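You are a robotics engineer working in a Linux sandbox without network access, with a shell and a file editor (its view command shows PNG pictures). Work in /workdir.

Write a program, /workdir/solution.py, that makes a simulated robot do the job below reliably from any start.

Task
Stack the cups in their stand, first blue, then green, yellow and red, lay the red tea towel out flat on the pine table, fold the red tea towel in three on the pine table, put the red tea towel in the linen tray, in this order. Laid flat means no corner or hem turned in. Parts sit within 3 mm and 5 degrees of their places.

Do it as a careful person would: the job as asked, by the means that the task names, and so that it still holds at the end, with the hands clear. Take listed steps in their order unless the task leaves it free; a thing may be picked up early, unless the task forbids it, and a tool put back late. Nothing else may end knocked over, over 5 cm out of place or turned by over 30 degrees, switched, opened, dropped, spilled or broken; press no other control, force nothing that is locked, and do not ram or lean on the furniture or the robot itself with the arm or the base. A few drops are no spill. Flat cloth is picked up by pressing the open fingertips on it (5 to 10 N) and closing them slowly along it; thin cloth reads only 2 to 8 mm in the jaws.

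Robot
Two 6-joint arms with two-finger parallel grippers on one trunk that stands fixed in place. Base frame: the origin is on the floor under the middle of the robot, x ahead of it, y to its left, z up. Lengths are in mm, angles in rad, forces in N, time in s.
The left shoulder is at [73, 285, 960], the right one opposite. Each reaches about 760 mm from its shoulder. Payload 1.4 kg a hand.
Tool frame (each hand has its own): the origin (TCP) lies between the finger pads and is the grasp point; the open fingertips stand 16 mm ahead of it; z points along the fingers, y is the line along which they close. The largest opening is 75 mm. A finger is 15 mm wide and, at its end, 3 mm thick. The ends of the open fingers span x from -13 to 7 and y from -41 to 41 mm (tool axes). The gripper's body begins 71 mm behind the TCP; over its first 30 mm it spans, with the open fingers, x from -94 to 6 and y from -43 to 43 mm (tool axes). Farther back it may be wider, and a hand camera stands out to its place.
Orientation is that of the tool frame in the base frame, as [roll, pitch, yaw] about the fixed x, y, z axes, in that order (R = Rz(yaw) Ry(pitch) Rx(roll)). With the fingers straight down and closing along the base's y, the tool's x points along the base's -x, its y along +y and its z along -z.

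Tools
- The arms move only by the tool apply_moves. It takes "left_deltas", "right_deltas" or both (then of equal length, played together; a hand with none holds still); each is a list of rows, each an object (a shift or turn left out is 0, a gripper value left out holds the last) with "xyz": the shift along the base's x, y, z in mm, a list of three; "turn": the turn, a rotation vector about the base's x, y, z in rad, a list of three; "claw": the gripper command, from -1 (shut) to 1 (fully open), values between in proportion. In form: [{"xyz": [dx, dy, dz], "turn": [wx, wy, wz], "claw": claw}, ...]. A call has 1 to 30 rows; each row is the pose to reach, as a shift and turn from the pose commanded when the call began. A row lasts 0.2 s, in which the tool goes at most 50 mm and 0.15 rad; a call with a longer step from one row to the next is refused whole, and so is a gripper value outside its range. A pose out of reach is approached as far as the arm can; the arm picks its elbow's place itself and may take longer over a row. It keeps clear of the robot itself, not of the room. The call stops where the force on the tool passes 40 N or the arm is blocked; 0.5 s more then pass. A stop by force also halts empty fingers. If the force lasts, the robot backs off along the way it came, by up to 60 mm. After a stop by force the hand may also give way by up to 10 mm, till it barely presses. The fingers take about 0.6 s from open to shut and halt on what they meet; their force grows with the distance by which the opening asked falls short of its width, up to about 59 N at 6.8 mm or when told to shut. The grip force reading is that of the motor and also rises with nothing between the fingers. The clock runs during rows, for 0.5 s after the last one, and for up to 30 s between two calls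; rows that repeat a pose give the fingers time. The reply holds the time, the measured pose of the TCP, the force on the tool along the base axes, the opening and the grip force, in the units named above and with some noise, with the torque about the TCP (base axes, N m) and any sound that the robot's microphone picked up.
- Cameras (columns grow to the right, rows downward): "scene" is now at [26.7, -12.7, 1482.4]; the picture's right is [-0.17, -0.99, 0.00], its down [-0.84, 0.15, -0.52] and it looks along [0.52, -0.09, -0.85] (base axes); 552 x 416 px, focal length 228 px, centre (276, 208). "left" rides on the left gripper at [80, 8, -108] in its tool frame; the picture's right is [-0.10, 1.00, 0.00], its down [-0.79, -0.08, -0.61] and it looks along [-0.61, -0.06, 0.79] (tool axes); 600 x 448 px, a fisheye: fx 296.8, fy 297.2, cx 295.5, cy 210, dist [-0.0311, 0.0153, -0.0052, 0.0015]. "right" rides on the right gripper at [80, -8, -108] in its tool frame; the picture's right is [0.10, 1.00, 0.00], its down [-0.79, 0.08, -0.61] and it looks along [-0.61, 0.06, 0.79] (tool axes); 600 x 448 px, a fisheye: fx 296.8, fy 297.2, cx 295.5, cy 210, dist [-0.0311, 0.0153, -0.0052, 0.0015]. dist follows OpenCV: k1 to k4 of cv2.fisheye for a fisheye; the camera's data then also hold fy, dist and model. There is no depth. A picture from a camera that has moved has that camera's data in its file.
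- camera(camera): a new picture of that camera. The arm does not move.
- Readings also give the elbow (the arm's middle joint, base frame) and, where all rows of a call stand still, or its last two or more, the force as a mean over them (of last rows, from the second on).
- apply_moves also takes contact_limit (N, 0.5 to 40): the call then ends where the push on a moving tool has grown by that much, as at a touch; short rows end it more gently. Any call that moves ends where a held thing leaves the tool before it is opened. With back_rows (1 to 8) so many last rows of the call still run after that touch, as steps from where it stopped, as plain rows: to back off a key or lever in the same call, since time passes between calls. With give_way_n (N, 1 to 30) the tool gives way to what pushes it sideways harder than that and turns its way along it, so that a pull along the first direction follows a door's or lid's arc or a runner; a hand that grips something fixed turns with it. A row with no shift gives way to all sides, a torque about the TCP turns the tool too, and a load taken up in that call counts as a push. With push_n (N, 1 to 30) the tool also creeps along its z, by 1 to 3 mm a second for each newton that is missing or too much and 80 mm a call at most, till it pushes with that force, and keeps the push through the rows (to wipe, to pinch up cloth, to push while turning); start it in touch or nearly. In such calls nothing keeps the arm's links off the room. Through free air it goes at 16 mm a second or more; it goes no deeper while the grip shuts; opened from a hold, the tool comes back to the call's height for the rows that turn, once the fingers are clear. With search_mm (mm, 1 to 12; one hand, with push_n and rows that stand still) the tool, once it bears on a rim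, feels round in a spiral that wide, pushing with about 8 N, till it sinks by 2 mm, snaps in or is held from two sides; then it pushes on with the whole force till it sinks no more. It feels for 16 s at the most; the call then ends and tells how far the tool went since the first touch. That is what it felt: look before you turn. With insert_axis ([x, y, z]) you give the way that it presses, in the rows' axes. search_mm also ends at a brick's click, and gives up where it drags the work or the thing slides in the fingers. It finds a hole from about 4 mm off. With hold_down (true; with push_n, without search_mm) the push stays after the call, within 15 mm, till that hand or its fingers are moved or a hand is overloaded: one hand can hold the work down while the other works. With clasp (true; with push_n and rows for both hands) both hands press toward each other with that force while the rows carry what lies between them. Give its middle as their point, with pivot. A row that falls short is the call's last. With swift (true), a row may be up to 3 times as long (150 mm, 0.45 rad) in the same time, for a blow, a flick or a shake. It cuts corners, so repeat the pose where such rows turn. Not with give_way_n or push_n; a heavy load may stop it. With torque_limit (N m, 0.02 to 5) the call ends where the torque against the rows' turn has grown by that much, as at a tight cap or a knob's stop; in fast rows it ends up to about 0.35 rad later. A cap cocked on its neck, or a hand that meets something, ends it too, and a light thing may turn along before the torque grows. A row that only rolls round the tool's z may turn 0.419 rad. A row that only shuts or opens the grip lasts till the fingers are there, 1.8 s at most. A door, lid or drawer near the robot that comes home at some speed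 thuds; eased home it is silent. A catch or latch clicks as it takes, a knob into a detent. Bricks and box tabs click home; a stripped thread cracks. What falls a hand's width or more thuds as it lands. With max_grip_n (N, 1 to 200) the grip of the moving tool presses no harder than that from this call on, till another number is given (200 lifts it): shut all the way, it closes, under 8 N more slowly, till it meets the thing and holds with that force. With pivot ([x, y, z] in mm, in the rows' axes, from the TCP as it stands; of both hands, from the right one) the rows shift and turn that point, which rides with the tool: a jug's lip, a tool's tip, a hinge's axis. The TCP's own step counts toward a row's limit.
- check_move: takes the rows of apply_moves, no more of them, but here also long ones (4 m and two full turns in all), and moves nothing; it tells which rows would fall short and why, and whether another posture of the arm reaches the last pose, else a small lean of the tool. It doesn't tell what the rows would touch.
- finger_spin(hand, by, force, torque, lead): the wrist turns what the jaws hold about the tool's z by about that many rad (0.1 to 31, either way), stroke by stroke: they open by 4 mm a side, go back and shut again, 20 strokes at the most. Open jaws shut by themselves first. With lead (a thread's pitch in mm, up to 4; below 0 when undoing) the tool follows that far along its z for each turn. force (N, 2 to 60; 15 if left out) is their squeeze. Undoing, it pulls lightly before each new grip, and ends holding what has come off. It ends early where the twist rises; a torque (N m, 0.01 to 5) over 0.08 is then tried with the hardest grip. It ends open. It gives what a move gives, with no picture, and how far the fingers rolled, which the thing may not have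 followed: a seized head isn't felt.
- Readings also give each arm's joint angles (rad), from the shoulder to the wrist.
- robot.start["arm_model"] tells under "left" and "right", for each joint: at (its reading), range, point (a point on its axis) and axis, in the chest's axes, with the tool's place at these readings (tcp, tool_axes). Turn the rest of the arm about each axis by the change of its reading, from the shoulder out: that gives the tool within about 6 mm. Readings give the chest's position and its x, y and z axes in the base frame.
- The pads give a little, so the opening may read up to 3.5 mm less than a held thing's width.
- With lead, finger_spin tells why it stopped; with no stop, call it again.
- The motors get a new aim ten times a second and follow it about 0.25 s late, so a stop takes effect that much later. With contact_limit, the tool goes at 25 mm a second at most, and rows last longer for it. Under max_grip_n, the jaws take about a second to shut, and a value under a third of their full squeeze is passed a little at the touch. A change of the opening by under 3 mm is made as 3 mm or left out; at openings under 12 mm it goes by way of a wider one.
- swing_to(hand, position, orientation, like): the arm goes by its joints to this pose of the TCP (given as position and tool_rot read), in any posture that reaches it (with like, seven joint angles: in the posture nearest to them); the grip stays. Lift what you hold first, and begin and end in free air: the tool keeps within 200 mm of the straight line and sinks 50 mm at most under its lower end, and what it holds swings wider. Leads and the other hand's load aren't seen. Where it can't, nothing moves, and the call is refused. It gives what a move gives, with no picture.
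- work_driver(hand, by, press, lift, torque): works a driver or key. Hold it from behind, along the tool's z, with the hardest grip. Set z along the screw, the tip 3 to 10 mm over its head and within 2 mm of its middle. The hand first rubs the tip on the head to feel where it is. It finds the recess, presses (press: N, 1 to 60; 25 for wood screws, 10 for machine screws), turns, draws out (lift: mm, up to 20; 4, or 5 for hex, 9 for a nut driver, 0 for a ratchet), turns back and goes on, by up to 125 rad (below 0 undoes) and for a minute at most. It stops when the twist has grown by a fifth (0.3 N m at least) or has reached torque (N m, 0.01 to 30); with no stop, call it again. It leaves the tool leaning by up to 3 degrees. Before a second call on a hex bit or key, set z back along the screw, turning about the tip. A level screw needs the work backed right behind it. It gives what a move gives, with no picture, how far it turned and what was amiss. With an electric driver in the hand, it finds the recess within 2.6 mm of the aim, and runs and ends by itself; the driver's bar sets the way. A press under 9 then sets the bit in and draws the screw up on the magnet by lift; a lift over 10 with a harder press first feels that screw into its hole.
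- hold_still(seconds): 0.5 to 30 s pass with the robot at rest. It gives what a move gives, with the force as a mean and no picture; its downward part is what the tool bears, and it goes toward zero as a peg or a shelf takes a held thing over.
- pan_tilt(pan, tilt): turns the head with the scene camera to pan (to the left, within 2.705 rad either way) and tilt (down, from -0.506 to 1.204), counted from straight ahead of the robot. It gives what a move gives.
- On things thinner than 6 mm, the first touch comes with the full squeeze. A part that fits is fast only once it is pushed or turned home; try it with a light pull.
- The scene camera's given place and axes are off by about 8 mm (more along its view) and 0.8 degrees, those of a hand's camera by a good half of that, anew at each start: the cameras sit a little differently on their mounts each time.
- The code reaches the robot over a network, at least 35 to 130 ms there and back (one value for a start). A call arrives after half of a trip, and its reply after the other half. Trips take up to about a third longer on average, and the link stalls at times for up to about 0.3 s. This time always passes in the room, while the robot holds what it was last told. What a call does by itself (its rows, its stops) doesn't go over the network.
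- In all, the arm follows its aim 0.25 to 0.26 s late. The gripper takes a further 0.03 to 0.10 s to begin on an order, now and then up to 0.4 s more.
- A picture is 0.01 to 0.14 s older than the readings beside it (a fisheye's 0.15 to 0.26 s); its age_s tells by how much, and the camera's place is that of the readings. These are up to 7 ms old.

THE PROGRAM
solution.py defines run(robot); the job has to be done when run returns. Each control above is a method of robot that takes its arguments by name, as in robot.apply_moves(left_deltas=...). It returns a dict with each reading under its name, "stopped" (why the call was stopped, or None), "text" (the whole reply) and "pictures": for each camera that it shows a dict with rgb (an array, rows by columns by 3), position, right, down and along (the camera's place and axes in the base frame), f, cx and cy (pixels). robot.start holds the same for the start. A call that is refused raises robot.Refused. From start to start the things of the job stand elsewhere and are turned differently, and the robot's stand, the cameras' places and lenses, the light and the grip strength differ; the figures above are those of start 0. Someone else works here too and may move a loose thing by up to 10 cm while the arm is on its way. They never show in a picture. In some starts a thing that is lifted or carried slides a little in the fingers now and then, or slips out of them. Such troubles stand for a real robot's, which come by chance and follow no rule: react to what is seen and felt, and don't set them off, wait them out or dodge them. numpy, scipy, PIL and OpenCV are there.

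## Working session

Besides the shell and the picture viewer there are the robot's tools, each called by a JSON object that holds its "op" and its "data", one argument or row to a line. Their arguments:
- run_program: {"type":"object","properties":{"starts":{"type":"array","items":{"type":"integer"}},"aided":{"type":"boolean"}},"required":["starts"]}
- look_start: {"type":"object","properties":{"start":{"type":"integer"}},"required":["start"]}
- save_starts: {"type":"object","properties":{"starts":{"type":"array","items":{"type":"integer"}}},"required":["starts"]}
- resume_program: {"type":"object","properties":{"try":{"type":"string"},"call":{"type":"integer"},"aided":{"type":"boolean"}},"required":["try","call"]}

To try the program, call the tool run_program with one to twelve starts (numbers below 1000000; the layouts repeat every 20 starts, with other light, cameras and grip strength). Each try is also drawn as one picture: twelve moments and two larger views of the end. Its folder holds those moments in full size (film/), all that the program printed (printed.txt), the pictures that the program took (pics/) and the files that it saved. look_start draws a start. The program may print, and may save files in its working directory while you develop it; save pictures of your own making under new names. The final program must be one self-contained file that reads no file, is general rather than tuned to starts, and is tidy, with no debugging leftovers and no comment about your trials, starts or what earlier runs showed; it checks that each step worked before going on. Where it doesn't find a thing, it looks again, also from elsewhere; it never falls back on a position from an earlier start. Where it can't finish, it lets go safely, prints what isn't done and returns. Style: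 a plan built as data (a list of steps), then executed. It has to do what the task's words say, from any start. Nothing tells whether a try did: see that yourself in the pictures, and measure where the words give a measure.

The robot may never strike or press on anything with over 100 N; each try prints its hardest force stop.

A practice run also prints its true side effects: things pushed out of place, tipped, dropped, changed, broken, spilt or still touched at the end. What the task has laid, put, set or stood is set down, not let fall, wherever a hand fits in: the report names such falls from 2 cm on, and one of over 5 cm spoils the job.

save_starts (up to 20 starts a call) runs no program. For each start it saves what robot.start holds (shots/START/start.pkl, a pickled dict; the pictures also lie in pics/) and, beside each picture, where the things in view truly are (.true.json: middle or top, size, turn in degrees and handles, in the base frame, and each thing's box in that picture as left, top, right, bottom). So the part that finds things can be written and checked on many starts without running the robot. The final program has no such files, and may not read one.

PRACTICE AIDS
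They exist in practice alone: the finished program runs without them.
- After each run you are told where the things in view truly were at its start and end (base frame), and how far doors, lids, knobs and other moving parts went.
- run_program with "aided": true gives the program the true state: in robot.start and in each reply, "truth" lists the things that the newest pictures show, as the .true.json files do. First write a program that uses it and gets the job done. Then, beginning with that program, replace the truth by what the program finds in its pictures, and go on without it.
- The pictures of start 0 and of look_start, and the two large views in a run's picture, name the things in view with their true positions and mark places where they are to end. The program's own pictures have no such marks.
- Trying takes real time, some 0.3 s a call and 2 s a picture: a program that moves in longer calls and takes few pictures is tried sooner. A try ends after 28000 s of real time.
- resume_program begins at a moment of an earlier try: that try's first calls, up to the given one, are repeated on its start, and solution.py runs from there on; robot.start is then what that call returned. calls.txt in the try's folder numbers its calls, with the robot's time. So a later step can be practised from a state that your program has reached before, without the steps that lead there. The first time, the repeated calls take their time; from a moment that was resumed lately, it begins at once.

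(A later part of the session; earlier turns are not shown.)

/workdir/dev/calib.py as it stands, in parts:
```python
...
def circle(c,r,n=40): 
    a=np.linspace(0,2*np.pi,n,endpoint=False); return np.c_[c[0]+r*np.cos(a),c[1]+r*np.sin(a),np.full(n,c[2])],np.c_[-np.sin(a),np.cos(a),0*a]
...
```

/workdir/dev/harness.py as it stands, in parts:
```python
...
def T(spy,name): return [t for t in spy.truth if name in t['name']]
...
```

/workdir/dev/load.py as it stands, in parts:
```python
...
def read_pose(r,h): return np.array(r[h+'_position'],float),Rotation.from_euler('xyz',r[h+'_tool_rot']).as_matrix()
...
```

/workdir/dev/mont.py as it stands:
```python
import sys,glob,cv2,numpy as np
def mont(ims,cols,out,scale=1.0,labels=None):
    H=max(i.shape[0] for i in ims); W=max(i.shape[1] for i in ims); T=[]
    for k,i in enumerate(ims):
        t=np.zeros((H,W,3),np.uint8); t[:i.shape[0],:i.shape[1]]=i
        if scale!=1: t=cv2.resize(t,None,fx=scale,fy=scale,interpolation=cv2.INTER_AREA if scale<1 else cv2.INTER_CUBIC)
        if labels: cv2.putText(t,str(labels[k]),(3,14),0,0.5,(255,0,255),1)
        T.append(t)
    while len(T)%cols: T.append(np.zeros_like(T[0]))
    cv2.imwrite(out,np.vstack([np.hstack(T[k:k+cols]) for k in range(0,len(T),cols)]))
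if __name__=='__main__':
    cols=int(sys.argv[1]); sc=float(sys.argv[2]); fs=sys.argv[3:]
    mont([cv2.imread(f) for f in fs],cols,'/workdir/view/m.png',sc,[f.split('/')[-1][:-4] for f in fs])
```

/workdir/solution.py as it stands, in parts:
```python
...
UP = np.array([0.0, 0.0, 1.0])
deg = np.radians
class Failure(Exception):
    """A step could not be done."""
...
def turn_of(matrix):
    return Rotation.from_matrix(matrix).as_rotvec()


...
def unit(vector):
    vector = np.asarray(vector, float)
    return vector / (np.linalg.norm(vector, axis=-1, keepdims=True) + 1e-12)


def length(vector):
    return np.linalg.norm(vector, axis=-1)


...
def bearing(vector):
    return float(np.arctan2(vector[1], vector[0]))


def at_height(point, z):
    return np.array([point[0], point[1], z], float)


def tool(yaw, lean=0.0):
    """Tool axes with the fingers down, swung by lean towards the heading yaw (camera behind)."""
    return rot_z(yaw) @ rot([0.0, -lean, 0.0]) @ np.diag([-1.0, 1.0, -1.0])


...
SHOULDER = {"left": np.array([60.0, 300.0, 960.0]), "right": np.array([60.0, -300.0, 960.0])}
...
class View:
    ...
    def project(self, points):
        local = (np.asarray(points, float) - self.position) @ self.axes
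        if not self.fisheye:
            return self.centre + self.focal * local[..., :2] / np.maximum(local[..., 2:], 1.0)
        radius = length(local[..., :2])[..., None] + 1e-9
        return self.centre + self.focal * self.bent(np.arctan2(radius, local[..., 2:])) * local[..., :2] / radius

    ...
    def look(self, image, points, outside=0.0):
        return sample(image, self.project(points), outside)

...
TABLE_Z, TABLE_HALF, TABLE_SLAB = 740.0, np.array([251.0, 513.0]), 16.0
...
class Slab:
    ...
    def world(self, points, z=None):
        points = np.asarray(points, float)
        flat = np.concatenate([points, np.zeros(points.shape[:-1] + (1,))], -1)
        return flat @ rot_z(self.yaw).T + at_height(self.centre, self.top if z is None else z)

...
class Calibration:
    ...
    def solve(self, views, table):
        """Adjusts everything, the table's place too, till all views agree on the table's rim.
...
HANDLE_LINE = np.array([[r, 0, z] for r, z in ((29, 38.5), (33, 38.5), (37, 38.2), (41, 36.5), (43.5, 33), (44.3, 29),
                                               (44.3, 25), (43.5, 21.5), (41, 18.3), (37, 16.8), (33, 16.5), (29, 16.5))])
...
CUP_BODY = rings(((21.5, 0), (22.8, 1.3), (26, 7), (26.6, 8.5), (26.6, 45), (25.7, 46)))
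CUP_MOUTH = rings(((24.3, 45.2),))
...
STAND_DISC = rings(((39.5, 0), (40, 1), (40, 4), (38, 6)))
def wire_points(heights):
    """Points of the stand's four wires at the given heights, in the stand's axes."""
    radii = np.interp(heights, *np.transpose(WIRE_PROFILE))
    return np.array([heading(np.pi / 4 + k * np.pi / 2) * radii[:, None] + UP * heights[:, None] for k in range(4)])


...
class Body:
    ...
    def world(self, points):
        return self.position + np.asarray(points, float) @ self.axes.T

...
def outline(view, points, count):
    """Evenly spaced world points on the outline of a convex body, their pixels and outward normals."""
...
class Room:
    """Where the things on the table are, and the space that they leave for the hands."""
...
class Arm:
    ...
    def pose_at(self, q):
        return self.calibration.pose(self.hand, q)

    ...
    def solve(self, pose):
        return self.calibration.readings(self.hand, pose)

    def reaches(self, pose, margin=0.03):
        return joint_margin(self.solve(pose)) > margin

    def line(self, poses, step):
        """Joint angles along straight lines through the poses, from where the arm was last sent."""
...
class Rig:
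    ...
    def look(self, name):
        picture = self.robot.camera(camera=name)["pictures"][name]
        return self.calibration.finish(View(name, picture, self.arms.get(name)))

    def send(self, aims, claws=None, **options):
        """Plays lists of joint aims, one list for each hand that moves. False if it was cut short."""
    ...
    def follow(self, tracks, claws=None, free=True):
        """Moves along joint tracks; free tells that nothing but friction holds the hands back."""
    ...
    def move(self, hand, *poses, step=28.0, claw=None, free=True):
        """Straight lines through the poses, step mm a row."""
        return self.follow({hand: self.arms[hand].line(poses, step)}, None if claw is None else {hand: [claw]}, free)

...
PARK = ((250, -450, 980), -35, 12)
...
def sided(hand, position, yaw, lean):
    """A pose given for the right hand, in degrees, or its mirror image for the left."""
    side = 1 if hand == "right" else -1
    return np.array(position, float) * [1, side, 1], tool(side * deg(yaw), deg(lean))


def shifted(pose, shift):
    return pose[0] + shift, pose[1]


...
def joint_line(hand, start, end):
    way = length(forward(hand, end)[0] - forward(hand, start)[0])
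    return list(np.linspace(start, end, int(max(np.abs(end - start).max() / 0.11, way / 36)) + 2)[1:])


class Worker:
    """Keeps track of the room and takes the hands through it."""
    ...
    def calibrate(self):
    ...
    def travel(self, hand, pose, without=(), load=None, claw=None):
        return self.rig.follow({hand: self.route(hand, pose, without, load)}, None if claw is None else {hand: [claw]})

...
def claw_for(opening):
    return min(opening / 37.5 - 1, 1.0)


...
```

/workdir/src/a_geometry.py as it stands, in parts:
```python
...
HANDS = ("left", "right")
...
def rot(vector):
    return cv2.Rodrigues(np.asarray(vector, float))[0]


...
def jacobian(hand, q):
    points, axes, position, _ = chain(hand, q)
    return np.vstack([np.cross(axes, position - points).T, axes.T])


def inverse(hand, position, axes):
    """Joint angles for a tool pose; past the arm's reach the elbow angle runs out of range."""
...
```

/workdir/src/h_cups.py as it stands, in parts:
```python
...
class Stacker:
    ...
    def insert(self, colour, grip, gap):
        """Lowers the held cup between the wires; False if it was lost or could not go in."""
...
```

View /workdir/runs/004_start9/film.png

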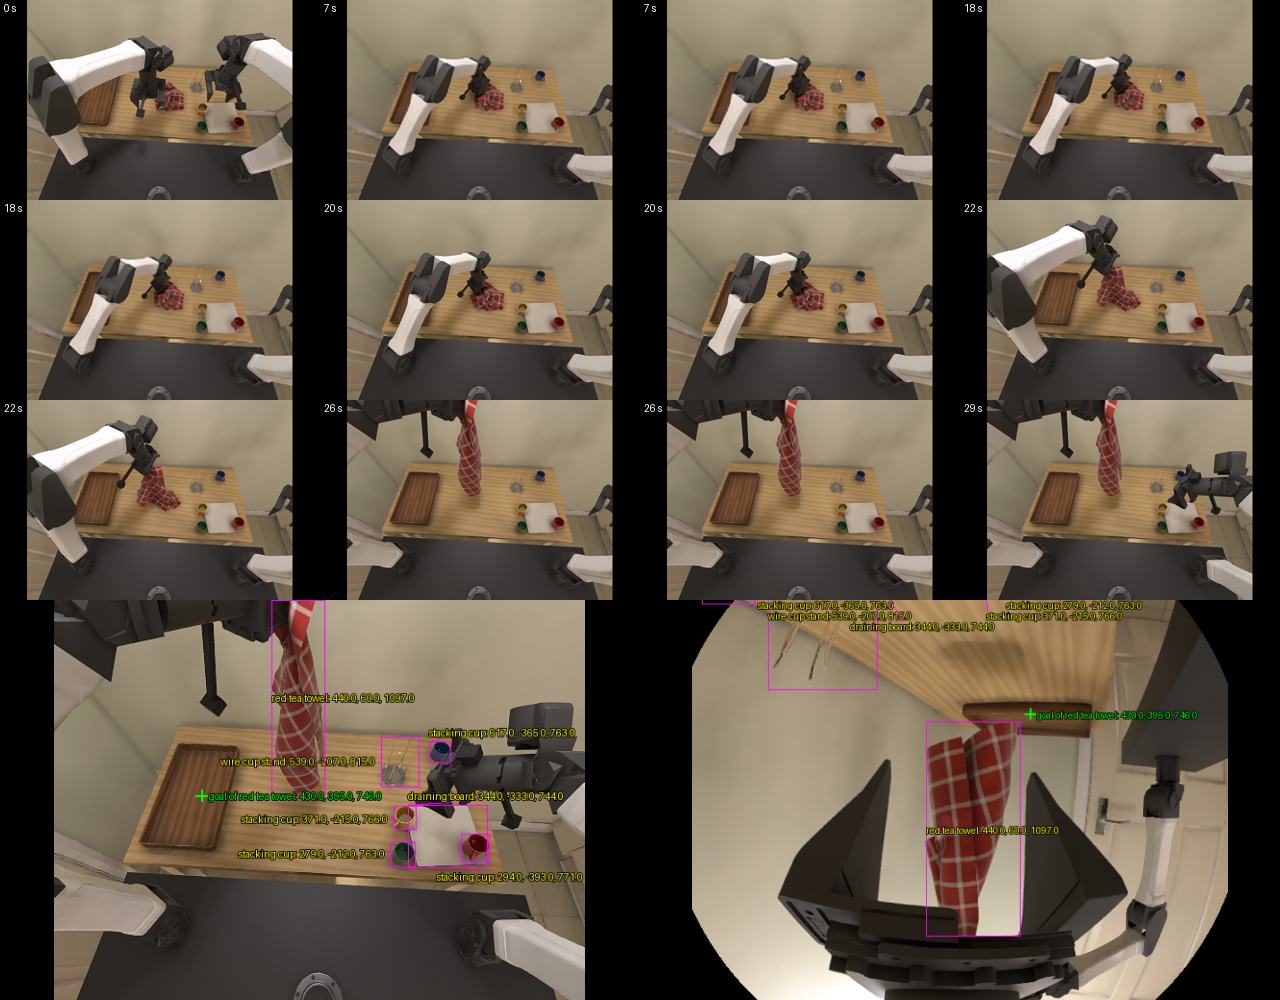

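```bash
cd /workdir; python3 - <<'E'
import pickle
log=pickle.load(open('runs/004_start9/log.pkl','rb'))
for i,(n,kw,r) in enumerate(log):
    t=[x for x in (r.get('truth') or []) if 'towel' in x['name']]
    print(i,n,r.get('clock'),r.get('left_position'),r.get('left_opening'),t[0] if t else '')
E
python3 - <<'E'
import json,glob,numpy as np
np.set_printoptions(precision=0,suppress=True,linewidth=200)
for s in range(20):
    t=json.load(open(f'/workdir/shots/{s}/pics/000_scene.true.json'))['things']
    g=lambda n:[x for x in t if n in x['name']]
    tw=g('towel'); 
    if not tw: print(s,'no towel'); continue
    tw=tw[0]; c=np.array(tw['centre']); o=np.array(tw['own_corners'])
    print(s,'table',g('pine')[0]['top'][:2],'tray',[x.get('centre') for x in g('linen')][-1:], 'stand',[x['centre'][:2] for x in g('stand')],'board',[(x['centre'][:2],x['yaw']) for x in g('board')],'towel',c,tw['lies_open'],(o-[c[0],c[1],740]).tolist())
E
```

```text
0 table [514.0, -120.0] tray [[480.0, 245.0, 757.0]] stand [[656.0, -487.0]] board [([419.0, -491.0], -99.0)] towel [ 451. -102.  758.] 0.22 [[28.0, 89.0, 5.0], [-62.0, -32.0, 1.0], [-41.0, -95.0, 17.0], [99.0, 46.0, 2.0]]
1 table [514.0, -120.0] tray [[480.0, 245.0, 757.0]] stand [[584.0, -292.0]] board [([399.0, -489.0], -97.0)] towel [ 453. -111.  760.] 0.19 [[57.0, 85.0, 1.0], [-70.0, 1.0, 2.0], [-65.0, -61.0, 31.0], [96.0, -2.0, 3.0]]Traceback (most recent call last):
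  File "<stdin>", line 3, in <module>
ValueError: too many values to unpack (expected 3)
Traceback (most recent call last):
  File "<stdin>", line 9, in <module>
IndexError: list index out of range
```

```bash
cd /workdir; python3 - <<'E'
import pickle
log=pickle.load(open('runs/004_start9/log.pkl','rb'))
print(type(log),len(log))
for i,e in enumerate(log):
    r=e[-1] if isinstance(e,(tuple,list)) else e
    t=[x for x in (r.get('truth') or []) if 'towel' in x['name']]
    print(i,r.get('clock'),r.get('left_position'),r.get('left_opening'),t[0] if t else '')
E
python3 - <<'E'
import json,glob,numpy as np
np.set_printoptions(precision=0,suppress=True,linewidth=200)
for s in range(20):
    t=[]
    for c in ('scene','left','right'):
      for k in (0,20,40):
        t+=json.load(open(f'/workdir/shots/{s+k}/pics/000_{c}.true.json'))['things']
    g=lambda n:[x for x in t if n in x['name']]
    tw=g('towel')[0]; c=np.array(tw['centre']); o=np.array(tw['own_corners'])
    print(s,'table',g('pine')[0]['top'][:2],'tray',[x.get('centre') for x in g('linen') if 'centre' in x][:1], 'stand',[x['centre'][:2] for x in g('stand')][:1],'board',[(x['centre'][:2],x['yaw']) for x in g('board')][:1],'towel',c,tw['lies_open'],(o-[c[0],c[1],740]).astype(int).tolist())
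E
```

```text
<class 'list'> 10
0 None None None {'name': 'red tea towel', 'centre': [443.0, -34.0, 761.0], 'corners': [[385.0, -120.0, 757.0], [542.0, -64.0, 741.0], [497.0, 48.0, 741.0], [370.0, 34.0, 744.0]], 'top_z': 810.0, 'own_corners': [[472.0, 60.0, 741.0], [373.0, -61.0, 742.0], [386.0, -118.0, 759.0], [523.0, -18.0, 741.0]], 'lies_open': 0.21}
1 None None None {'name': 'red tea towel', 'centre': [443.0, -33.0, 759.0], 'corners': [[385.0, -119.0, 758.0], [490.0, -122.0, 750.0], [529.0, 19.0, 755.0], [369.0, 35.0, 744.0]], 'top_z': 810.0, 'own_corners': [[472.0, 60.0, 741.0], [373.0, -61.0, 742.0], [386.0, -117.0, 760.0], [519.0, -13.0, 741.0]], 'lies_open': 0.22}
2 None None None {'name': 'red tea towel', 'centre': [444.0, -32.0, 757.0], 'corners': [[385.0, -118.0, 758.0], [542.0, -64.0, 741.0], [493.0, 55.0, 756.0], [369.0, 38.0, 747.0]], 'top_z': 809.0, 'own_corners': [[474.0, 59.0, 741.0], [373.0, -61.0, 742.0], [386.0, -116.0, 760.0], [520.0, -10.0, 741.0]], 'lies_open': 0.22}
3 None None None {'name': 'red tea towel', 'centre': [452.0, -32.0, 757.0], 'corners': [[382.0, -114.0, 746.0], [556.0, -64.0, 741.0], [558.0, -4.0, 749.0], [386.0, 47.0, 751.0]], 'top_z': 810.0, 'own_corners': [[495.0, 59.0, 741.0], [373.0, -60.0, 742.0], [386.0, -109.0, 761.0], [533.0, -18.0, 741.0]], 'lies_open': 0.22}
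4 None None None {'name': 'red tea towel', 'centre': [446.0, -25.0, 761.0], 'corners': [[382.0, -114.0, 746.0], [549.0, -44.0, 747.0], [466.0, 84.0, 744.0], [371.0, 38.0, 741.0]], 'top_z': 807.0, 'own_corners': [[466.0, 84.0, 744.0], [373.0, -61.0, 742.0], [386.0, -111.0, 761.0], [521.0, 23.0, 743.0]], 'lies_open': 0.22}
5 None None None {'name': 'red tea towel', 'centre': [445.0, -25.0, 760.0], 'corners': [[382.0, -114.0, 746.0], [548.0, -44.0, 748.0], [466.0, 84.0, 744.0], [371.0, 38.0, 741.0]], 'top_z': 806.0, 'own_corners': [[466.0, 84.0, 744.0], [373.0, -61.0, 742.0], [386.0, -111.0, 761.0], [520.0, 23.0, 743.0]], 'lies_open': 0.22}
6 None None None {'name': 'red tea towel', 'centre': [430.0, 25.0, 837.0], 'corners': [[410.0, -96.0, 745.0], [489.0, -58.0, 750.0], [419.0, 149.0, 815.0], [362.0, 134.0, 819.0]], 'top_z': 1011.0, 'own_corners': [[419.0, 149.0, 815.0], [381.0, -67.0, 742.0], [438.0, -91.0, 757.0], [477.0, 50.0, 952.0]], 'lies_open': 0.17}
7 None None None {'name': 'red tea towel', 'centre': [439.0, 60.0, 1096.0], 'corners': [[394.0, 21.0, 893.0], [512.0, 37.0, 935.0], [489.0, 124.0, 1089.0], [394.0, 106.0, 939.0]], 'top_z': 1302.0, 'own_corners': [[489.0, 124.0, 1089.0], [377.0, 70.0, 873.0], [448.0, 23.0, 914.0], [476.0, 51.0, 1260.0]], 'lies_open': 0.09}
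8 None None None {'name': 'red tea towel', 'centre': [438.0, 60.0, 1096.0], 'corners': [[389.0, 26.0, 893.0], [509.0, 32.0, 935.0], [490.0, 124.0, 1089.0], [396.0, 111.0, 939.0]], 'top_z': 1302.0, 'own_corners': [[490.0, 124.0, 1089.0], [376.0, 77.0, 874.0], [445.0, 22.0, 914.0], [476.0, 51.0, 1259.0]], 'lies_open': 0.09}
9 None None None {'name': 'red tea towel', 'centre': [440.0, 60.0, 1097.0], 'corners': [[393.0, 27.0, 892.0], [513.0, 29.0, 936.0], [490.0, 126.0, 1090.0], [397.0, 112.0, 940.0]], 'top_z': 1302.0, 'own_corners': [[490.0, 126.0, 1090.0], [379.0, 77.0, 874.0], [449.0, 23.0, 914.0], [476.0, 51.0, 1259.0]], 'lies_open': 0.09}
0 table [514.0, -120.0] tray [[480.0, 245.0, 757.0]] stand [[656.0, -487.0]] board [([419.0, -491.0], -99.0)] towel [ 451. -102.  758.] 0.22 [[28, 89, 5], [-62, -32, 1], [-41, -95, 17], [99, 46, 2]]
1 table [514.0, -120.0] tray [[480.0, 245.0, 757.0]] stand [[584.0, -292.0]] board [([399.0, -489.0], -97.0)] towel [ 453. -111.  760.] 0.19 [[57, 85, 1], [-70, 1, 2], [-65, -61, 31], [96, -2, 3]]
2 table [514.0, -20.0] tray [[480.0, 345.0, 757.0]] stand [[507.0, -183.0]] board [([385.0, -407.0], -94.0)] towel [495. -53. 759.] 0.19 [[-4, 106, 1], [-53, -40, 2], [-26, -94, 21], [86, 43, 1]]
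3 table [515.0, 30.0] tray [] stand [[585.0, -213.0]] board [([385.0, -348.0], -93.0)] towel [465.  46. 759.] 0.21 [[31, 88, 2], [-46, -37, 1], [-43, -96, 10], [100, 37, 1]]
4 table [514.0, -20.0] tray [[480.0, 345.0, 757.0]] stand [[653.0, -339.0]] board [([388.0, -377.0], -91.0)] towel [476. -12. 760.] 0.2 [[20, 99, 1], [-56, -20, 1], [-40, -94, 17], [88, 48, 1]]
5 table [464.0, -70.0] tray [[430.0, 295.0, 757.0]] stand [[583.0, -280.0]] board [([358.0, -326.0], -98.0)] towel [ 482. -101.  759.] 0.24 [[44, 95, 5], [-71, -9, 2], [-64, -85, 10], [98, 9, 1]]
6 table [514.0, -20.0] tray [[480.0, 345.0, 757.0]] stand [[649.0, -268.0]] board [([394.0, -392.0], -84.0)] towel [455.  44. 759.] 0.23 [[-13, 90, 1], [-47, -59, 1], [11, -101, 31], [83, 78, 1]]
7 table [465.0, 30.0] tray [[430.0, 395.0, 757.0]] stand [[619.0, -316.0]] board [([345.0, -325.0], -90.0)] towel [441.  -3. 759.] 0.18 [[35, 100, 1], [-62, -25, 2], [-52, -85, 12], [85, 10, 2]]
8 table [514.0, -120.0] tray [[480.0, 245.0, 757.0]] stand [[548.0, -327.0]] board [([467.0, -494.0], -100.0)] towel [ 476. -110.  760.] 0.19 [[37, 92, 1], [-60, -14, 1], [-58, -73, 21], [93, 8, 2]]
9 table [465.0, 30.0] tray [[430.0, 395.0, 757.0]] stand [[539.0, -207.0]] board [([344.0, -333.0], -84.0)] towel [443. -34. 761.] 0.21 [[29, 94, 1], [-70, -27, 2], [-57, -84, 19], [80, 16, 1]]
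10 table [465.0, 30.0] tray [[430.0, 395.0, 757.0]] stand [[608.0, -219.0]] board [([336.0, -333.0], -88.0)] towel [467.  40. 758.] 0.18 [[15, 100, 1], [-57, -30, 1], [-39, -86, 19], [85, 43, 2]]
11 table [515.0, 80.0] tray [[480.0, 445.0, 757.0]] stand [[675.0, -100.0]] board [([418.0, -288.0], -112.0)] towel [480. 133. 758.] 0.21 [[-6, 94, 1], [-49, -44, 2], [-9, -97, 18], [84, 77, 2]]
12 table [464.0, -70.0] tray [[430.0, 295.0, 757.0]] stand [[591.0, -405.0]] board [([344.0, -425.0], -90.0)] towel [498. -63. 760.] 0.22 [[-9, 94, 6], [-55, -47, 2], [3, -103, 15], [68, 59, 1]]
13 table [564.0, -20.0] tray [] stand [[613.0, -238.0]] board [([445.0, -375.0], -90.0)] towel [517.  10. 759.] 0.2 [[11, 108, 1], [-60, -22, 2], [-34, -93, 15], [93, 20, 1]]
14 table [464.0, -70.0] tray [[430.0, 295.0, 757.0]] stand [[601.0, -275.0]] board [([339.0, -426.0], -93.0)] towel [497. -79. 759.] 0.19 [[1, 106, 1], [-56, -38, 2], [-25, -93, 22], [86, 25, 2]]
15 table [464.0, -70.0] tray [[430.0, 295.0, 757.0]] stand [[598.0, -401.0]] board [([350.0, -434.0], -89.0)] towel [452. -44. 760.] 0.22 [[-15, 95, 1], [-40, -52, 1], [-5, -95, 9], [88, 77, 1]]
16 table [514.0, -20.0] tray [[480.0, 345.0, 757.0]] stand [[527.0, -200.0]] board [([400.0, -387.0], -90.0)] towel [522. -39. 759.] 0.21 [[-7, 90, 1], [-47, -50, 1], [1, -101, 15], [54, 57, 1]]Traceback (most recent call last):
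  File "<stdin>", line 10, in <module>
IndexError: list index out of range
```

```bash
cd /workdir; cat > dev/stiff.py <<'E'
from load import *
X=[];Y=[]
for run in ['011_start5','011_start9','012_start0','012_start1','012_start3']:
    log=pickle.load(open('/workdir/runs/%s/log.pkl'%run,'rb'))
    aim={h:read_pose(log[0][2],h) for h in HANDS}
    for n,kw,r in log[1:]:
        if r.get('stopped'): break
        for h in HANDS:
            if kw.get(h+'_deltas'):
                row=kw[h+'_deltas'][-1]; aim[h]=(aim[h][0]+row['xyz'],rot(row['turn'])@aim[h][1])
                q=inverse(h,*read_pose(r,h)); d=inverse(h,*aim[h])-q
                J=jacobian(h,q); J[:3]/=1000
                X.append(d); Y.append(-J.T@np.r_[r[h+'_contact_force'],r[h+'_wrist_torque']])
X=np.array(X);Y=np.array(Y)
for j in range(6):
    A=np.c_[X[:,j],np.ones(len(X))]; c=np.linalg.lstsq(A,Y[:,j],rcond=None)[0]
    print(j,c,np.std(Y[:,j]-A@c),np.std(Y[:,j]),np.std(X[:,j]),np.corrcoef(X[:,j],Y[:,j])[0,1])
E
cd dev; python3 stiff.py; python3 - <<'E'
import json,glob,numpy as np
np.set_printoptions(precision=0,suppress=True,linewidth=200)
for s in range(20):
    t=[]
    for c in ('scene','left','right'):
      for k in (0,20,40):
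        t+=json.load(open(f'/workdir/shots/{s+k}/pics/000_{c}.true.json'))['things']
    g=lambda n:[x for x in t if n in x['name']]
    cups=sorted({tuple(int(v) for v in x['centre'][:2]) for x in g('stacking')})
    print(s,'table',g('pine')[0]['top'][:2],'stand',[x['centre'][:2] for x in g('stand')][:1],'board',[(x['centre'][:2]) for x in g('board')][:1],'towel',[x['centre'][:2] for x in g('towel')][:1],cups)
E
```

```text
0 [16.48  0.02] 0.24087137934548147 0.25595498002316985 0.005253309058516724 0.33821373777799335
1 [26.32  0.  ] 0.5522717281590431 0.6519891441874387 0.013166087604286577 0.5315026465297802
2 [47.31 -0.04] 0.4745226770996946 0.7121659663833784 0.011225011322005759 0.7456756392383437
3 [-0.78 -0.07] 0.4207625419746075 0.4209400167447065 0.01559679182440481 -0.029035373755936997
4 [0.63 0.01] 0.118650295432814 0.11872882592652467 0.006843338416374297 0.036365055078388386
5 [ 4.08 -0.  ] 0.05883895816175874 0.06363746209933668 0.005941136162802821 0.38094854444323467
0 table [514.0, -120.0] stand [[656.0, -487.0]] board [[419.0, -491.0]] towel [[451.0, -102.0]] [(338, -213), (354, -429), (480, -477), (481, -477), (563, -304)]
1 table [514.0, -120.0] stand [[584.0, -292.0]] board [[399.0, -489.0]] towel [[453.0, -111.0]] [(348, -219), (360, -438), (417, -575), (560, -541)]
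2 table [514.0, -20.0] stand [[507.0, -183.0]] board [[385.0, -407.0]] towel [[495.0, -53.0]] [(319, -455), (335, -236), (423, -471), (600, -392)]
3 table [515.0, 30.0] stand [[585.0, -213.0]] board [[385.0, -348.0]] towel [[465.0, 46.0]] [(317, -261), (342, -465), (393, -275), (626, -438)]
4 table [514.0, -20.0] stand [[653.0, -339.0]] board [[388.0, -377.0]] towel [[476.0, -12.0]] [(337, -196), (353, -466), (446, -375), (488, -266)]
5 table [464.0, -70.0] stand [[583.0, -280.0]] board [[358.0, -326.0]] towel [[482.0, -101.0]] [(347, -243), (355, -410), (470, -340), (521, -453), (522, -453)]
6 table [514.0, -20.0] stand [[649.0, -268.0]] board [[394.0, -392.0]] towel [[455.0, 44.0]] [(327, -461), (365, -250), (476, -196), (502, -448)]
7 table [465.0, 30.0] stand [[619.0, -316.0]] board [[345.0, -325.0]] towel [[441.0, -3.0]] [(285, -241), (344, -433), (458, -422), (559, -122)]
8 table [514.0, -120.0] stand [[548.0, -327.0]] board [[467.0, -494.0]] towel [[476.0, -110.0]] [(362, -233), (363, -233), (392, -532), (406, -426), (406, -425), (508, -497), (508, -496)]
9 table [465.0, 30.0] stand [[539.0, -207.0]] board [[344.0, -333.0]] towel [[443.0, -34.0]] [(279, -212), (294, -393), (371, -215), (617, -365)]
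10 table [465.0, 30.0] stand [[608.0, -219.0]] board [[336.0, -333.0]] towel [[467.0, 40.0]] [(258, -383), (262, -282), (493, -161), (590, -329)]
11 table [515.0, 80.0] stand [[675.0, -100.0]] board [[418.0, -288.0]] towel [[480.0, 133.0]] [(372, -207), (503, -226), (577, -351), (679, -258)]
12 table [464.0, -70.0] stand [[591.0, -405.0]] board [[344.0, -425.0]] towel [[498.0, -63.0]] [(268, -424), (394, -458), (433, -557), (471, -247)]
13 table [564.0, -20.0] stand [[613.0, -238.0]] board [[445.0, -375.0]] towel [[517.0, 10.0]] [(368, -303), (388, -487), (442, -195), (478, -339)]
14 table [464.0, -70.0] stand [[601.0, -275.0]] board [[339.0, -426.0]] towel [[497.0, -79.0]] [(324, -215), (325, -499), (469, -226), (525, -447)]
15 table [464.0, -70.0] stand [[598.0, -401.0]] board [[350.0, -434.0]] towel [[452.0, -44.0]] [(271, -555), (329, -239), (402, -449), (466, -239)]
16 table [514.0, -20.0] stand [[527.0, -200.0]] board [[400.0, -387.0]] towel [[522.0, -39.0]] [(327, -292), (332, -505), (570, -445), (600, -325)]Traceback (most recent call last):
  File "<stdin>", line 10, in <module>
IndexError: list index out of range
```

```bash
cd /workdir; cat > dev/harness.py <<'E'

import pickle as _pk, os as _os, copy as _copy, sys as _sys, traceback as _tb
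np.set_printoptions(precision=2,suppress=True,linewidth=200)
SPY=[None]
def _plain(x):
    if isinstance(x,(Body,Slab)): return (type(x).__name__,{k:_plain(v) for k,v in x.__dict__.items()})
    if isinstance(x,dict): return {k:_plain(v) for k,v in x.items()}
    return _copy.deepcopy(x)
def _unplain(x):
    if isinstance(x,tuple) and len(x)==2 and isinstance(x[0],str) and x[0] in('Body','Slab'): return globals()[x[0]](**x[1])
    if isinstance(x,dict): return {k:_unplain(v) for k,v in x.items()}
    return x
class Spy:
    """dev only: records every call, and the worker's state after it"""
    def __init__(s,robot):
        s._r=robot; s.start=robot.start; s.Refused=robot.Refused; s.log=[('start',{},robot.start)]; s.n=0; s.truth=robot.start.get('truth'); s.w=None; s.states={}; s.extra={}
        SPY[0]=s; s.file=open('trace.txt','w'); s.clock=0
    def snap(s):
        w=s.w
        if w is None or w.room is None: return
        s.states[s.n]=dict(cal=_plain(w.rig.calibration.__dict__),arms={h:_plain({k:v for k,v in a.__dict__.items() if k!='calibration'}) for h,a in w.arms.items()},
            room=_plain({k:v for k,v in w.room.__dict__.items() if k not in('grid','heap')}),heap=np.nonzero(w.room.heap)+(w.room.heap[w.room.heap>0].astype(np.float32),),extra=_plain(s.extra))
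    def __getattr__(s,name):
        f=getattr(s._r,name)
        def call(**kw):
            s.snap(); s.n+=1
            r=f(**kw); s.log.append((name,kw,r)); s.clock=r.get('clock',s.clock)
            if r.get('truth') and r.get('pictures'): s.truth=r['truth']
            if r.get('stopped'): trace('[stopped]',r['stopped'][:150])
            return r
        return call
    def save(s):
        s.snap(); _pk.dump(s.log,open('log.pkl','wb')); _pk.dump(s.states,open('states.pkl','wb')); s.file.close()
        if s.w and s.w.room: _pk.dump((s.w.rig.calibration.__dict__,s.w.room.table.__dict__),open('cal2.pkl','wb'))
def begin(robot,run=None,call=None):
    spy=Spy(robot); w=spy.w=Worker(spy)
    if run:
        st=_pk.load(open('/workdir/runs/%s/states.pkl'%run,'rb'))[call]; spy.n=call; spy.extra=_unplain(st['extra'])
        w.rig.calibration.__dict__.update(st['cal'])
        for h in HANDS: w.arms[h].__dict__.update(st['arms'][h])
        room=_unplain(st['room']); w.room=Room(room['table']); w.room.__dict__.update(room); w.room.heap[st['heap'][:2]]=st['heap'][2]
        spy.log=[None]*call+spy.log
    return spy,w
def guarded(spy,f):
    try: f()
    except Failure as e: print('FAIL',e); trace('FAIL',e)
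    except Exception: print(_tb.format_exc()[-1500:])
    finally: spy.save()
def T(name): return [t for t in SPY[0].truth or [] if name in t['name']]
def err(rig,h):
    a=rig.arms[h]; p,R=a.pose; g,G=a.pose_at(a.goal)
    return 'pos %s err %s rot %s F %s open %.1f'%(p.round(1),(p-g).round(1),np.degrees(turn_of(R@G.T)).round(1),a.force,a.opening)
def _dots(im,px,col,s=1,o=(0,0),r=1):
    for u in (np.asarray(px).reshape(-1,2)-o+.5)*s-.5:
        if np.all(np.abs(u)<5000): cv2.circle(im,tuple(np.round(u*8).astype(int)),int(r*8),col,-1,cv2.LINE_AA,3)
def _b(b): return '%s y%.0f t%.1f m%.2f'%(b.position.round(1),np.degrees(b.yaw),np.degrees(b.tilt),b.match)
def trace(tag,*a):
    n=SPY[0].n if SPY[0] else 0
    views=[x for x in a if isinstance(x,View)]
    print(n,'%.0fs'%SPY[0].clock,tag,*[_b(x) if isinstance(x,Body) else (str(x.round(1)).replace('\n','') if isinstance(x,np.ndarray) else round(x,2) if isinstance(x,float) else x) for x in a if not isinstance(x,View)],file=SPY[0].file,flush=True)
    if views and tag in('see','both'):
        v=views[0]; im=cv2.resize(v.rgb[...,::-1],None,fx=2,fy=2,interpolation=cv2.INTER_CUBIC); B=[x for x in a if isinstance(x,Body)]
        _dots(im,outline(v,B[1].world(CUP_BODY),40)[1],(255,255,255),2); _dots(im,v.project(B[1].world(HANDLE_LINE)),(255,0,255),2); _dots(im,v.project(B[1].world(CUP_MOUTH[::3])),(255,255,0),2)
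        if tag=='both': _dots(im,v.project(B[3].world(wire_points(np.arange(151,0,-10.)))),(255,0,255),2); _dots(im,v.project(B[3].world(STAND_DISC[:48:2])),(255,0,0),2)
        cv2.imwrite('t%03d_%s.jpg'%(n,tag),im[:600,200:1000])
E
cat > dev/tw.py <<'E'

# ---- towel experiment helpers
STIFF=np.array([80,80,80,10,10,10.])
def towel(w,cam='scene'):
    v=w.rig.look(cam); t=T('towel')
    if not t: trace('towel none'); return None
    t=t[0]; c=np.array(t['own_corners']); trace('towel',cam,t['lies_open'],t['top_z'],c,'sides',length(c-np.roll(c,-1,0)).round())
    return c
def lean_for(w,hand,p,yaw,least=0,margin=0.1):
    for lean in deg(np.arange(least,110,3)):
        if w.arms[hand].reaches((np.asarray(p,float),tool(yaw,lean)),margin): return lean
    raise Failure('reach %s %s'%(hand,p))
def pose_for(w,hand,p,yaw,least=0): return np.asarray(p,float),tool(yaw,lean_for(w,hand,p,yaw,least))
def radial(hand,p): return bearing(np.asarray(p)-SHOULDER[hand])
def tip_drop(axes): return -min((axes@np.array([x,0,16.]))[2] for x in (7,-3))
def pinch_pose(w,hand,p,yaw,least=0):
    axes=tool(yaw,lean_for(w,hand,at_height(p,TABLE_Z+16),yaw,least,0.14))
    return at_height(p,TABLE_Z)-axes@np.array([2,0,16.])*[1,1,0]+tip_drop(axes)*UP,axes
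def both(w,paths,step=24.0,claws=None,free=True):
    tr={h:w.arms[h].line(p,step) for h,p in paths.items()}; n=max(map(len,tr.values()))
    tr={h:list(np.array([np.interp(np.linspace(0,len(t),n+1)[1:],np.arange(len(t)+1),np.r_[w.arms[h].goal[j],np.array(t)[:,j]]) for j in range(6)]).T) for h,t in tr.items()}
    return w.rig.follow(tr,claws,free)
def pinch(w,poses,opening=36.0,force=8.0,rows=8,approach=True):
    if approach: both(w,{h:[shifted(p,60*UP)] for h,p in poses.items()},28.0,{h:[claw_for(opening)] for h in poses})
    both(w,{h:[shifted(p,10*UP)] for h,p in poses.items()},12.0)
    aims={};claws={}
    for h,p in poses.items():
        a=w.arms[h]; q=a.solve(p); base=a.aims([q])[0][0]; a.goal=q
        d=jacobian(h,q)[:3].T@(-force*UP)/1000/STIFF
        aims[h]=[base,base+d/3,base+2*d/3]+[base+d]*(rows+5)
        claws[h]=[claw_for(opening)]*5+list(np.linspace(claw_for(opening),-1,rows+1)[1:])+[-1]*3
    w.rig.send(aims,claws)
    for h in poses: trace('pinch',h,err(w.rig,h))
def release(w,hands,opening=40.0):
    w.rig.call([{h:(w.arms[h].aim,claw_for(opening)) for h in hands}]*3,{})
def park(w,hands=HANDS):
    w.rig.follow({h:joint_line(h,w.arms[h].goal,w.arms[h].solve(sided(h,*PARK))) for h in hands})
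E
cat > dev/e4.py <<'E'
def run(robot):
    spy,w=begin(robot)
    def f():
        w.calibrate(); rig=w.rig
        c=towel(w)
        # press test on the bare table
        for p,lean in (((330,120),0),):
            pose=pinch_pose(w,'left',p,radial('left',at_height(p,0)),lean); a=w.arms['left']
            w.travel('left',shifted(pose,40*UP),claw=0.0); rig.move('left',shifted(pose,8*UP),step=10); trace('over',err(rig,'left'))
            q=a.solve(pose); base=a.aims([q])[0][0]; a.goal=q
            for F in (0,4,8,12,16):
                d=jacobian('left',q)[:3].T@(-F*UP)/1000/STIFF
                rig.send({'left':[base+d]*3}); trace('press',F,err(rig,'left'),'d',d*1000,'dq',(base+d-a.q)*1000,'tq',np.array(spy.log[-1][2]['left_wrist_torque'])*100)
            rig.move('left',shifted(pose,120*UP))
        p=c[0]+22*unit((c.mean(0)-c[0])*[1,1,0]); yaw=radial('left',p)
        pose=pinch_pose(w,'left',p,yaw); pinch(w,{'left':pose}); towel(w,'left')
        rig.move('left',shifted(pose,100*UP)); towel(w,'left')
        rig.move('left',pose_for(w,'left',(430,20,1050),yaw),pose_for(w,'left',(420,-60,1270),yaw)); trace('up',err(rig,'left')); c=towel(w)
        rig.move('left',pose_for(w,'left',(420,-80,1200),yaw),pose_for(w,'left',(420,50,1070),yaw),pose_for(w,'left',(420,200,930),yaw),step=20); c=towel(w)
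    guarded(spy,f)
E
cat > dev/build.sh <<'E'
#!/bin/bash
# build.sh experiment.py... : sources + harness + experiment
cd /workdir; cat src/[a-y]*.py dev/harness.py "$@" > solution.py; python3 -m py_compile solution.py && wc -l solution.py
E
dev/build.sh dev/tw.py dev/e4.py
```

```text
1662 solution.py
```

{"op": "run_program", "data": {
  "starts": [12],
  "aided": true
}}

```text
start 12: the program ran to its end; ended at 82 s after 45 calls; force stops 0; side effects: tea towel is still touched; picture: runs/013_start12/film.png
truly, at the start (base frame, mm): wire cup stand middle [591.0, -405.0, 815.0], turned -130.0 degrees; stacking cup middle [394.0, -458.0, 771.0], turned 178.0 degrees; stacking cup middle [433.0, -557.0, 763.0], turned -59.0 degrees; stacking cup middle [471.0, -247.0, 763.0], turned -6.0 degrees; stacking cup middle [268.0, -424.0, 771.0], turned -37.0 degrees; red tea towel middle [498.0, -63.0, 760.0], its own corners [[489.0, 31.0, 746.0], [443.0, -110.0, 742.0], [501.0, -166.0, 755.0], [566.0, -4.0, 741.0]], 22% lying open; pine table top [464.0, -70.0, 740.0], turned -90.0 degrees; linen tray top [430.0, 295.0, 746.0], turned -90.0 degrees; draining board middle [344.0, -425.0, 744.0], turned -90.0 degrees; linen tray middle [430.0, 295.0, 757.0], turned -90.0 degrees
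truly, at the end (base frame, mm): wire cup stand middle [591.0, -405.0, 815.0], turned -130.0 degrees; stacking cup middle [394.0, -458.0, 771.0], turned 178.0 degrees; stacking cup middle [433.0, -557.0, 763.0], turned -59.0 degrees; stacking cup middle [471.0, -247.0, 763.0], turned -6.0 degrees; stacking cup middle [268.0, -424.0, 771.0], turned -37.0 degrees; red tea towel middle [422.0, 107.0, 797.0], its own corners [[392.0, 177.0, 741.0], [453.0, -81.0, 744.0], [461.0, 56.0, 741.0], [451.0, 193.0, 823.0]], 25% lying open; pine table top [464.0, -70.0, 740.0], turned -90.0 degrees; linen tray top [430.0, 295.0, 746.0], turned -90.0 degrees; linen tray middle [430.0, 295.0, 757.0], turned -90.0 degrees; draining board middle [344.0, -425.0, 744.0], turned -90.0 degrees
truly, parts that move: door lever turns from 0 (shut) to 40 (open) degrees: -0 at the start, -0 to -0 on the way, -0 at the end
```

```bash
cd /workdir; cat runs/013_start12/trace.txt; ls runs/013_start12/pics | grep png | tail -6
```

```text
27 25s towel scene 0.22 815.0 [[ 489.   31.  746.] [ 443. -110.  742.] [ 501. -166.  755.] [ 566.   -4.  741.]] sides [148.  82. 175.  85.]
29 48s over pos [329.4 118.9 762.8] err [-2.2  0.1 -1.2] rot [-0.2 -0.1  0.3] F [-0.4  1.9  3.8] open 37.9
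30 49s press 0 pos [330.4 119.5 762.1] err [-1.2  0.6  6.1] rot [ 0.3  0.6 -0.2] F [-3.6  1.   5. ] open 37.9 d [0. 0. 0. 0. 0. 0.] dq [  6.7  27.3  -1.7 -31.5   5.8   7.1] tq [-7.  3. -1.]
31 50s press 4 pos [330.1 119.2 761.7] err [-1.6  0.4  5.7] rot [ 0.3  0.8 -0.1] F [-2.   1.5  9.6] open 37.9 d [  0.   15.6   7.4 -13.4   0.2  -0.3] dq [  6.7  40.    8.4 -47.5   8.3   8.1] tq [-12.  11.   0.]
32 52s press 8 pos [329.9 119.1 761.2] err [-1.8  0.2  5.2] rot [ 0.2  0.9 -0.2] F [-1.   0.3 13. ] open 37.9 d [  0.   31.1  14.8 -26.8   0.5  -0.6] dq [  6.7  53.1  17.3 -61.8  10.7   6.1] tq [-16.  13.  -4.]
33 53s press 12 pos [329.8 119.1 760.7] err [-1.8  0.3  4.7] rot [ 0.   1.2 -0.3] F [-1.3  1.1 16.7] open 37.9 d [  0.   46.7  22.1 -40.3   0.7  -1. ] dq [  4.6  66.4  25.8 -75.6  16.2   2.7] tq [-13.  22.   0.]
34 54s press 16 pos [329.8 119.1 760.5] err [-1.9  0.3  4.5] rot [ 0.   1.2 -0.2] F [ 0.8  0.1 20. ] open 37.9 d [  0.   62.2  29.5 -53.7   1.   -1.3] dq [  4.6  81.5  33.  -88.3  16.5   2.7] tq [-14.  26.  -4.]
38 69s pinch left pos [490.9   5.7 763.2] err [-0.2 -3.7  6.3] rot [-0.6 -0.2 -0.5] F [-4.1  2.3 12.3] open 2.4
39 69s towel left 0.22 814.0 [[ 483.   29.  741.] [ 443. -110.  742.] [ 501. -166.  756.] [ 576.   18.  741.]] sides [145.  82. 199.  94.]
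41 71s towel left 0.21 825.0 [[ 478.   36.  741.] [ 443. -110.  742.] [ 501. -166.  756.] [ 538.   14.  752.]] sides [150.  82. 184.  65.]
42 76s up pos [ 417.8  -59.8 1274.6] err [-2.2  0.2  4.6] rot [-0.3 -0.  -0.3] F [ 0.2  1.8 -2.7] open 2.4
43 76s towel scene 0.1 1284.0 [[ 445. -105. 1085.] [ 448. -133.  876.] [ 474.  -90.  907.] [ 444. -100. 1211.]] sides [211.  59. 306. 126.]
45 82s towel scene 0.25 919.0 [[392. 178. 741.] [453. -81. 744.] [461.  56. 741.] [451. 194. 823.]] sides [266. 137. 161. 102.]
030_scene.png
031_scene.png
047_left.png
049_left.png
052_scene.png
055_scene.png
```

View /workdir/runs/013_start12/film.png

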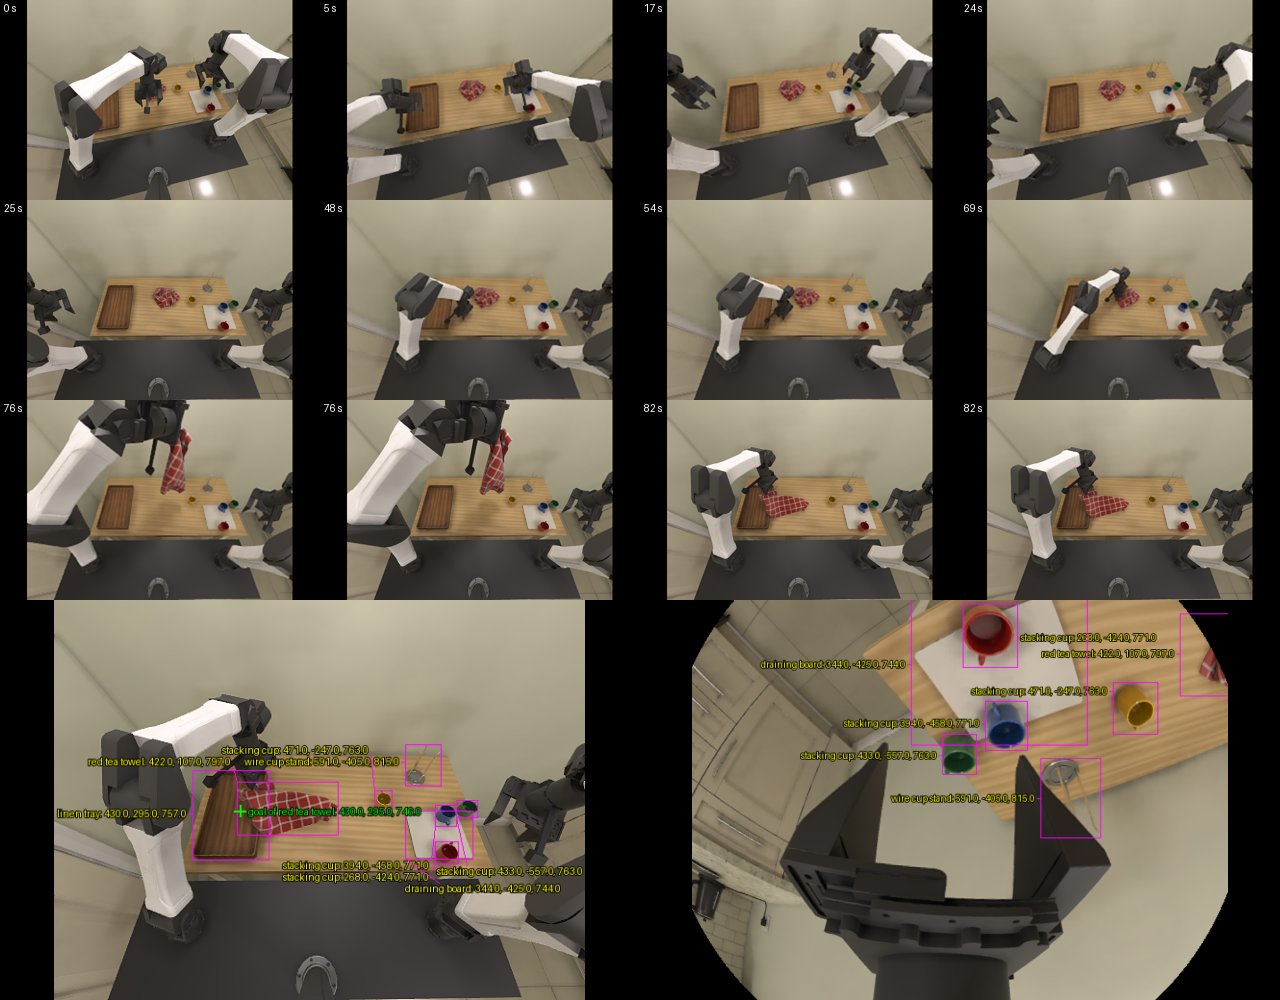

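```bash
cd /workdir; python3 - <<'E'
import cv2,sys
sys.path.insert(0,'dev')
from mont import mont
p='runs/013_start12/pics/'
import glob
print(sorted(glob.glob(p+'*.png'))[-22:])
a=[cv2.imread(p+f) for f in ('047_left.png','049_left.png')]
b=[cv2.resize(cv2.imread(p+'055_scene.png')[140:290,160:360],None,fx=3,fy=3,interpolation=cv2.INTER_CUBIC),cv2.resize(cv2.imread(p+'031_scene.png')[150:250,240:373],None,fx=4.5,fy=4.5,interpolation=cv2.INTER_CUBIC)]
mont(a+b,2,'view/m.png')
E
```

```text
['runs/013_start12/pics/002_left.png', 'runs/013_start12/pics/003_right.png', 'runs/013_start12/pics/006_left.png', 'runs/013_start12/pics/007_right.png', 'runs/013_start12/pics/009_left.png', 'runs/013_start12/pics/010_right.png', 'runs/013_start12/pics/013_left.png', 'runs/013_start12/pics/014_right.png', 'runs/013_start12/pics/016_left.png', 'runs/013_start12/pics/017_right.png', 'runs/013_start12/pics/020_left.png', 'runs/013_start12/pics/021_right.png', 'runs/013_start12/pics/023_left.png', 'runs/013_start12/pics/024_right.png', 'runs/013_start12/pics/027_left.png', 'runs/013_start12/pics/028_right.png', 'runs/013_start12/pics/030_scene.png', 'runs/013_start12/pics/031_scene.png', 'runs/013_start12/pics/047_left.png', 'runs/013_start12/pics/049_left.png', 'runs/013_start12/pics/052_scene.png', 'runs/013_start12/pics/055_scene.png']
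```

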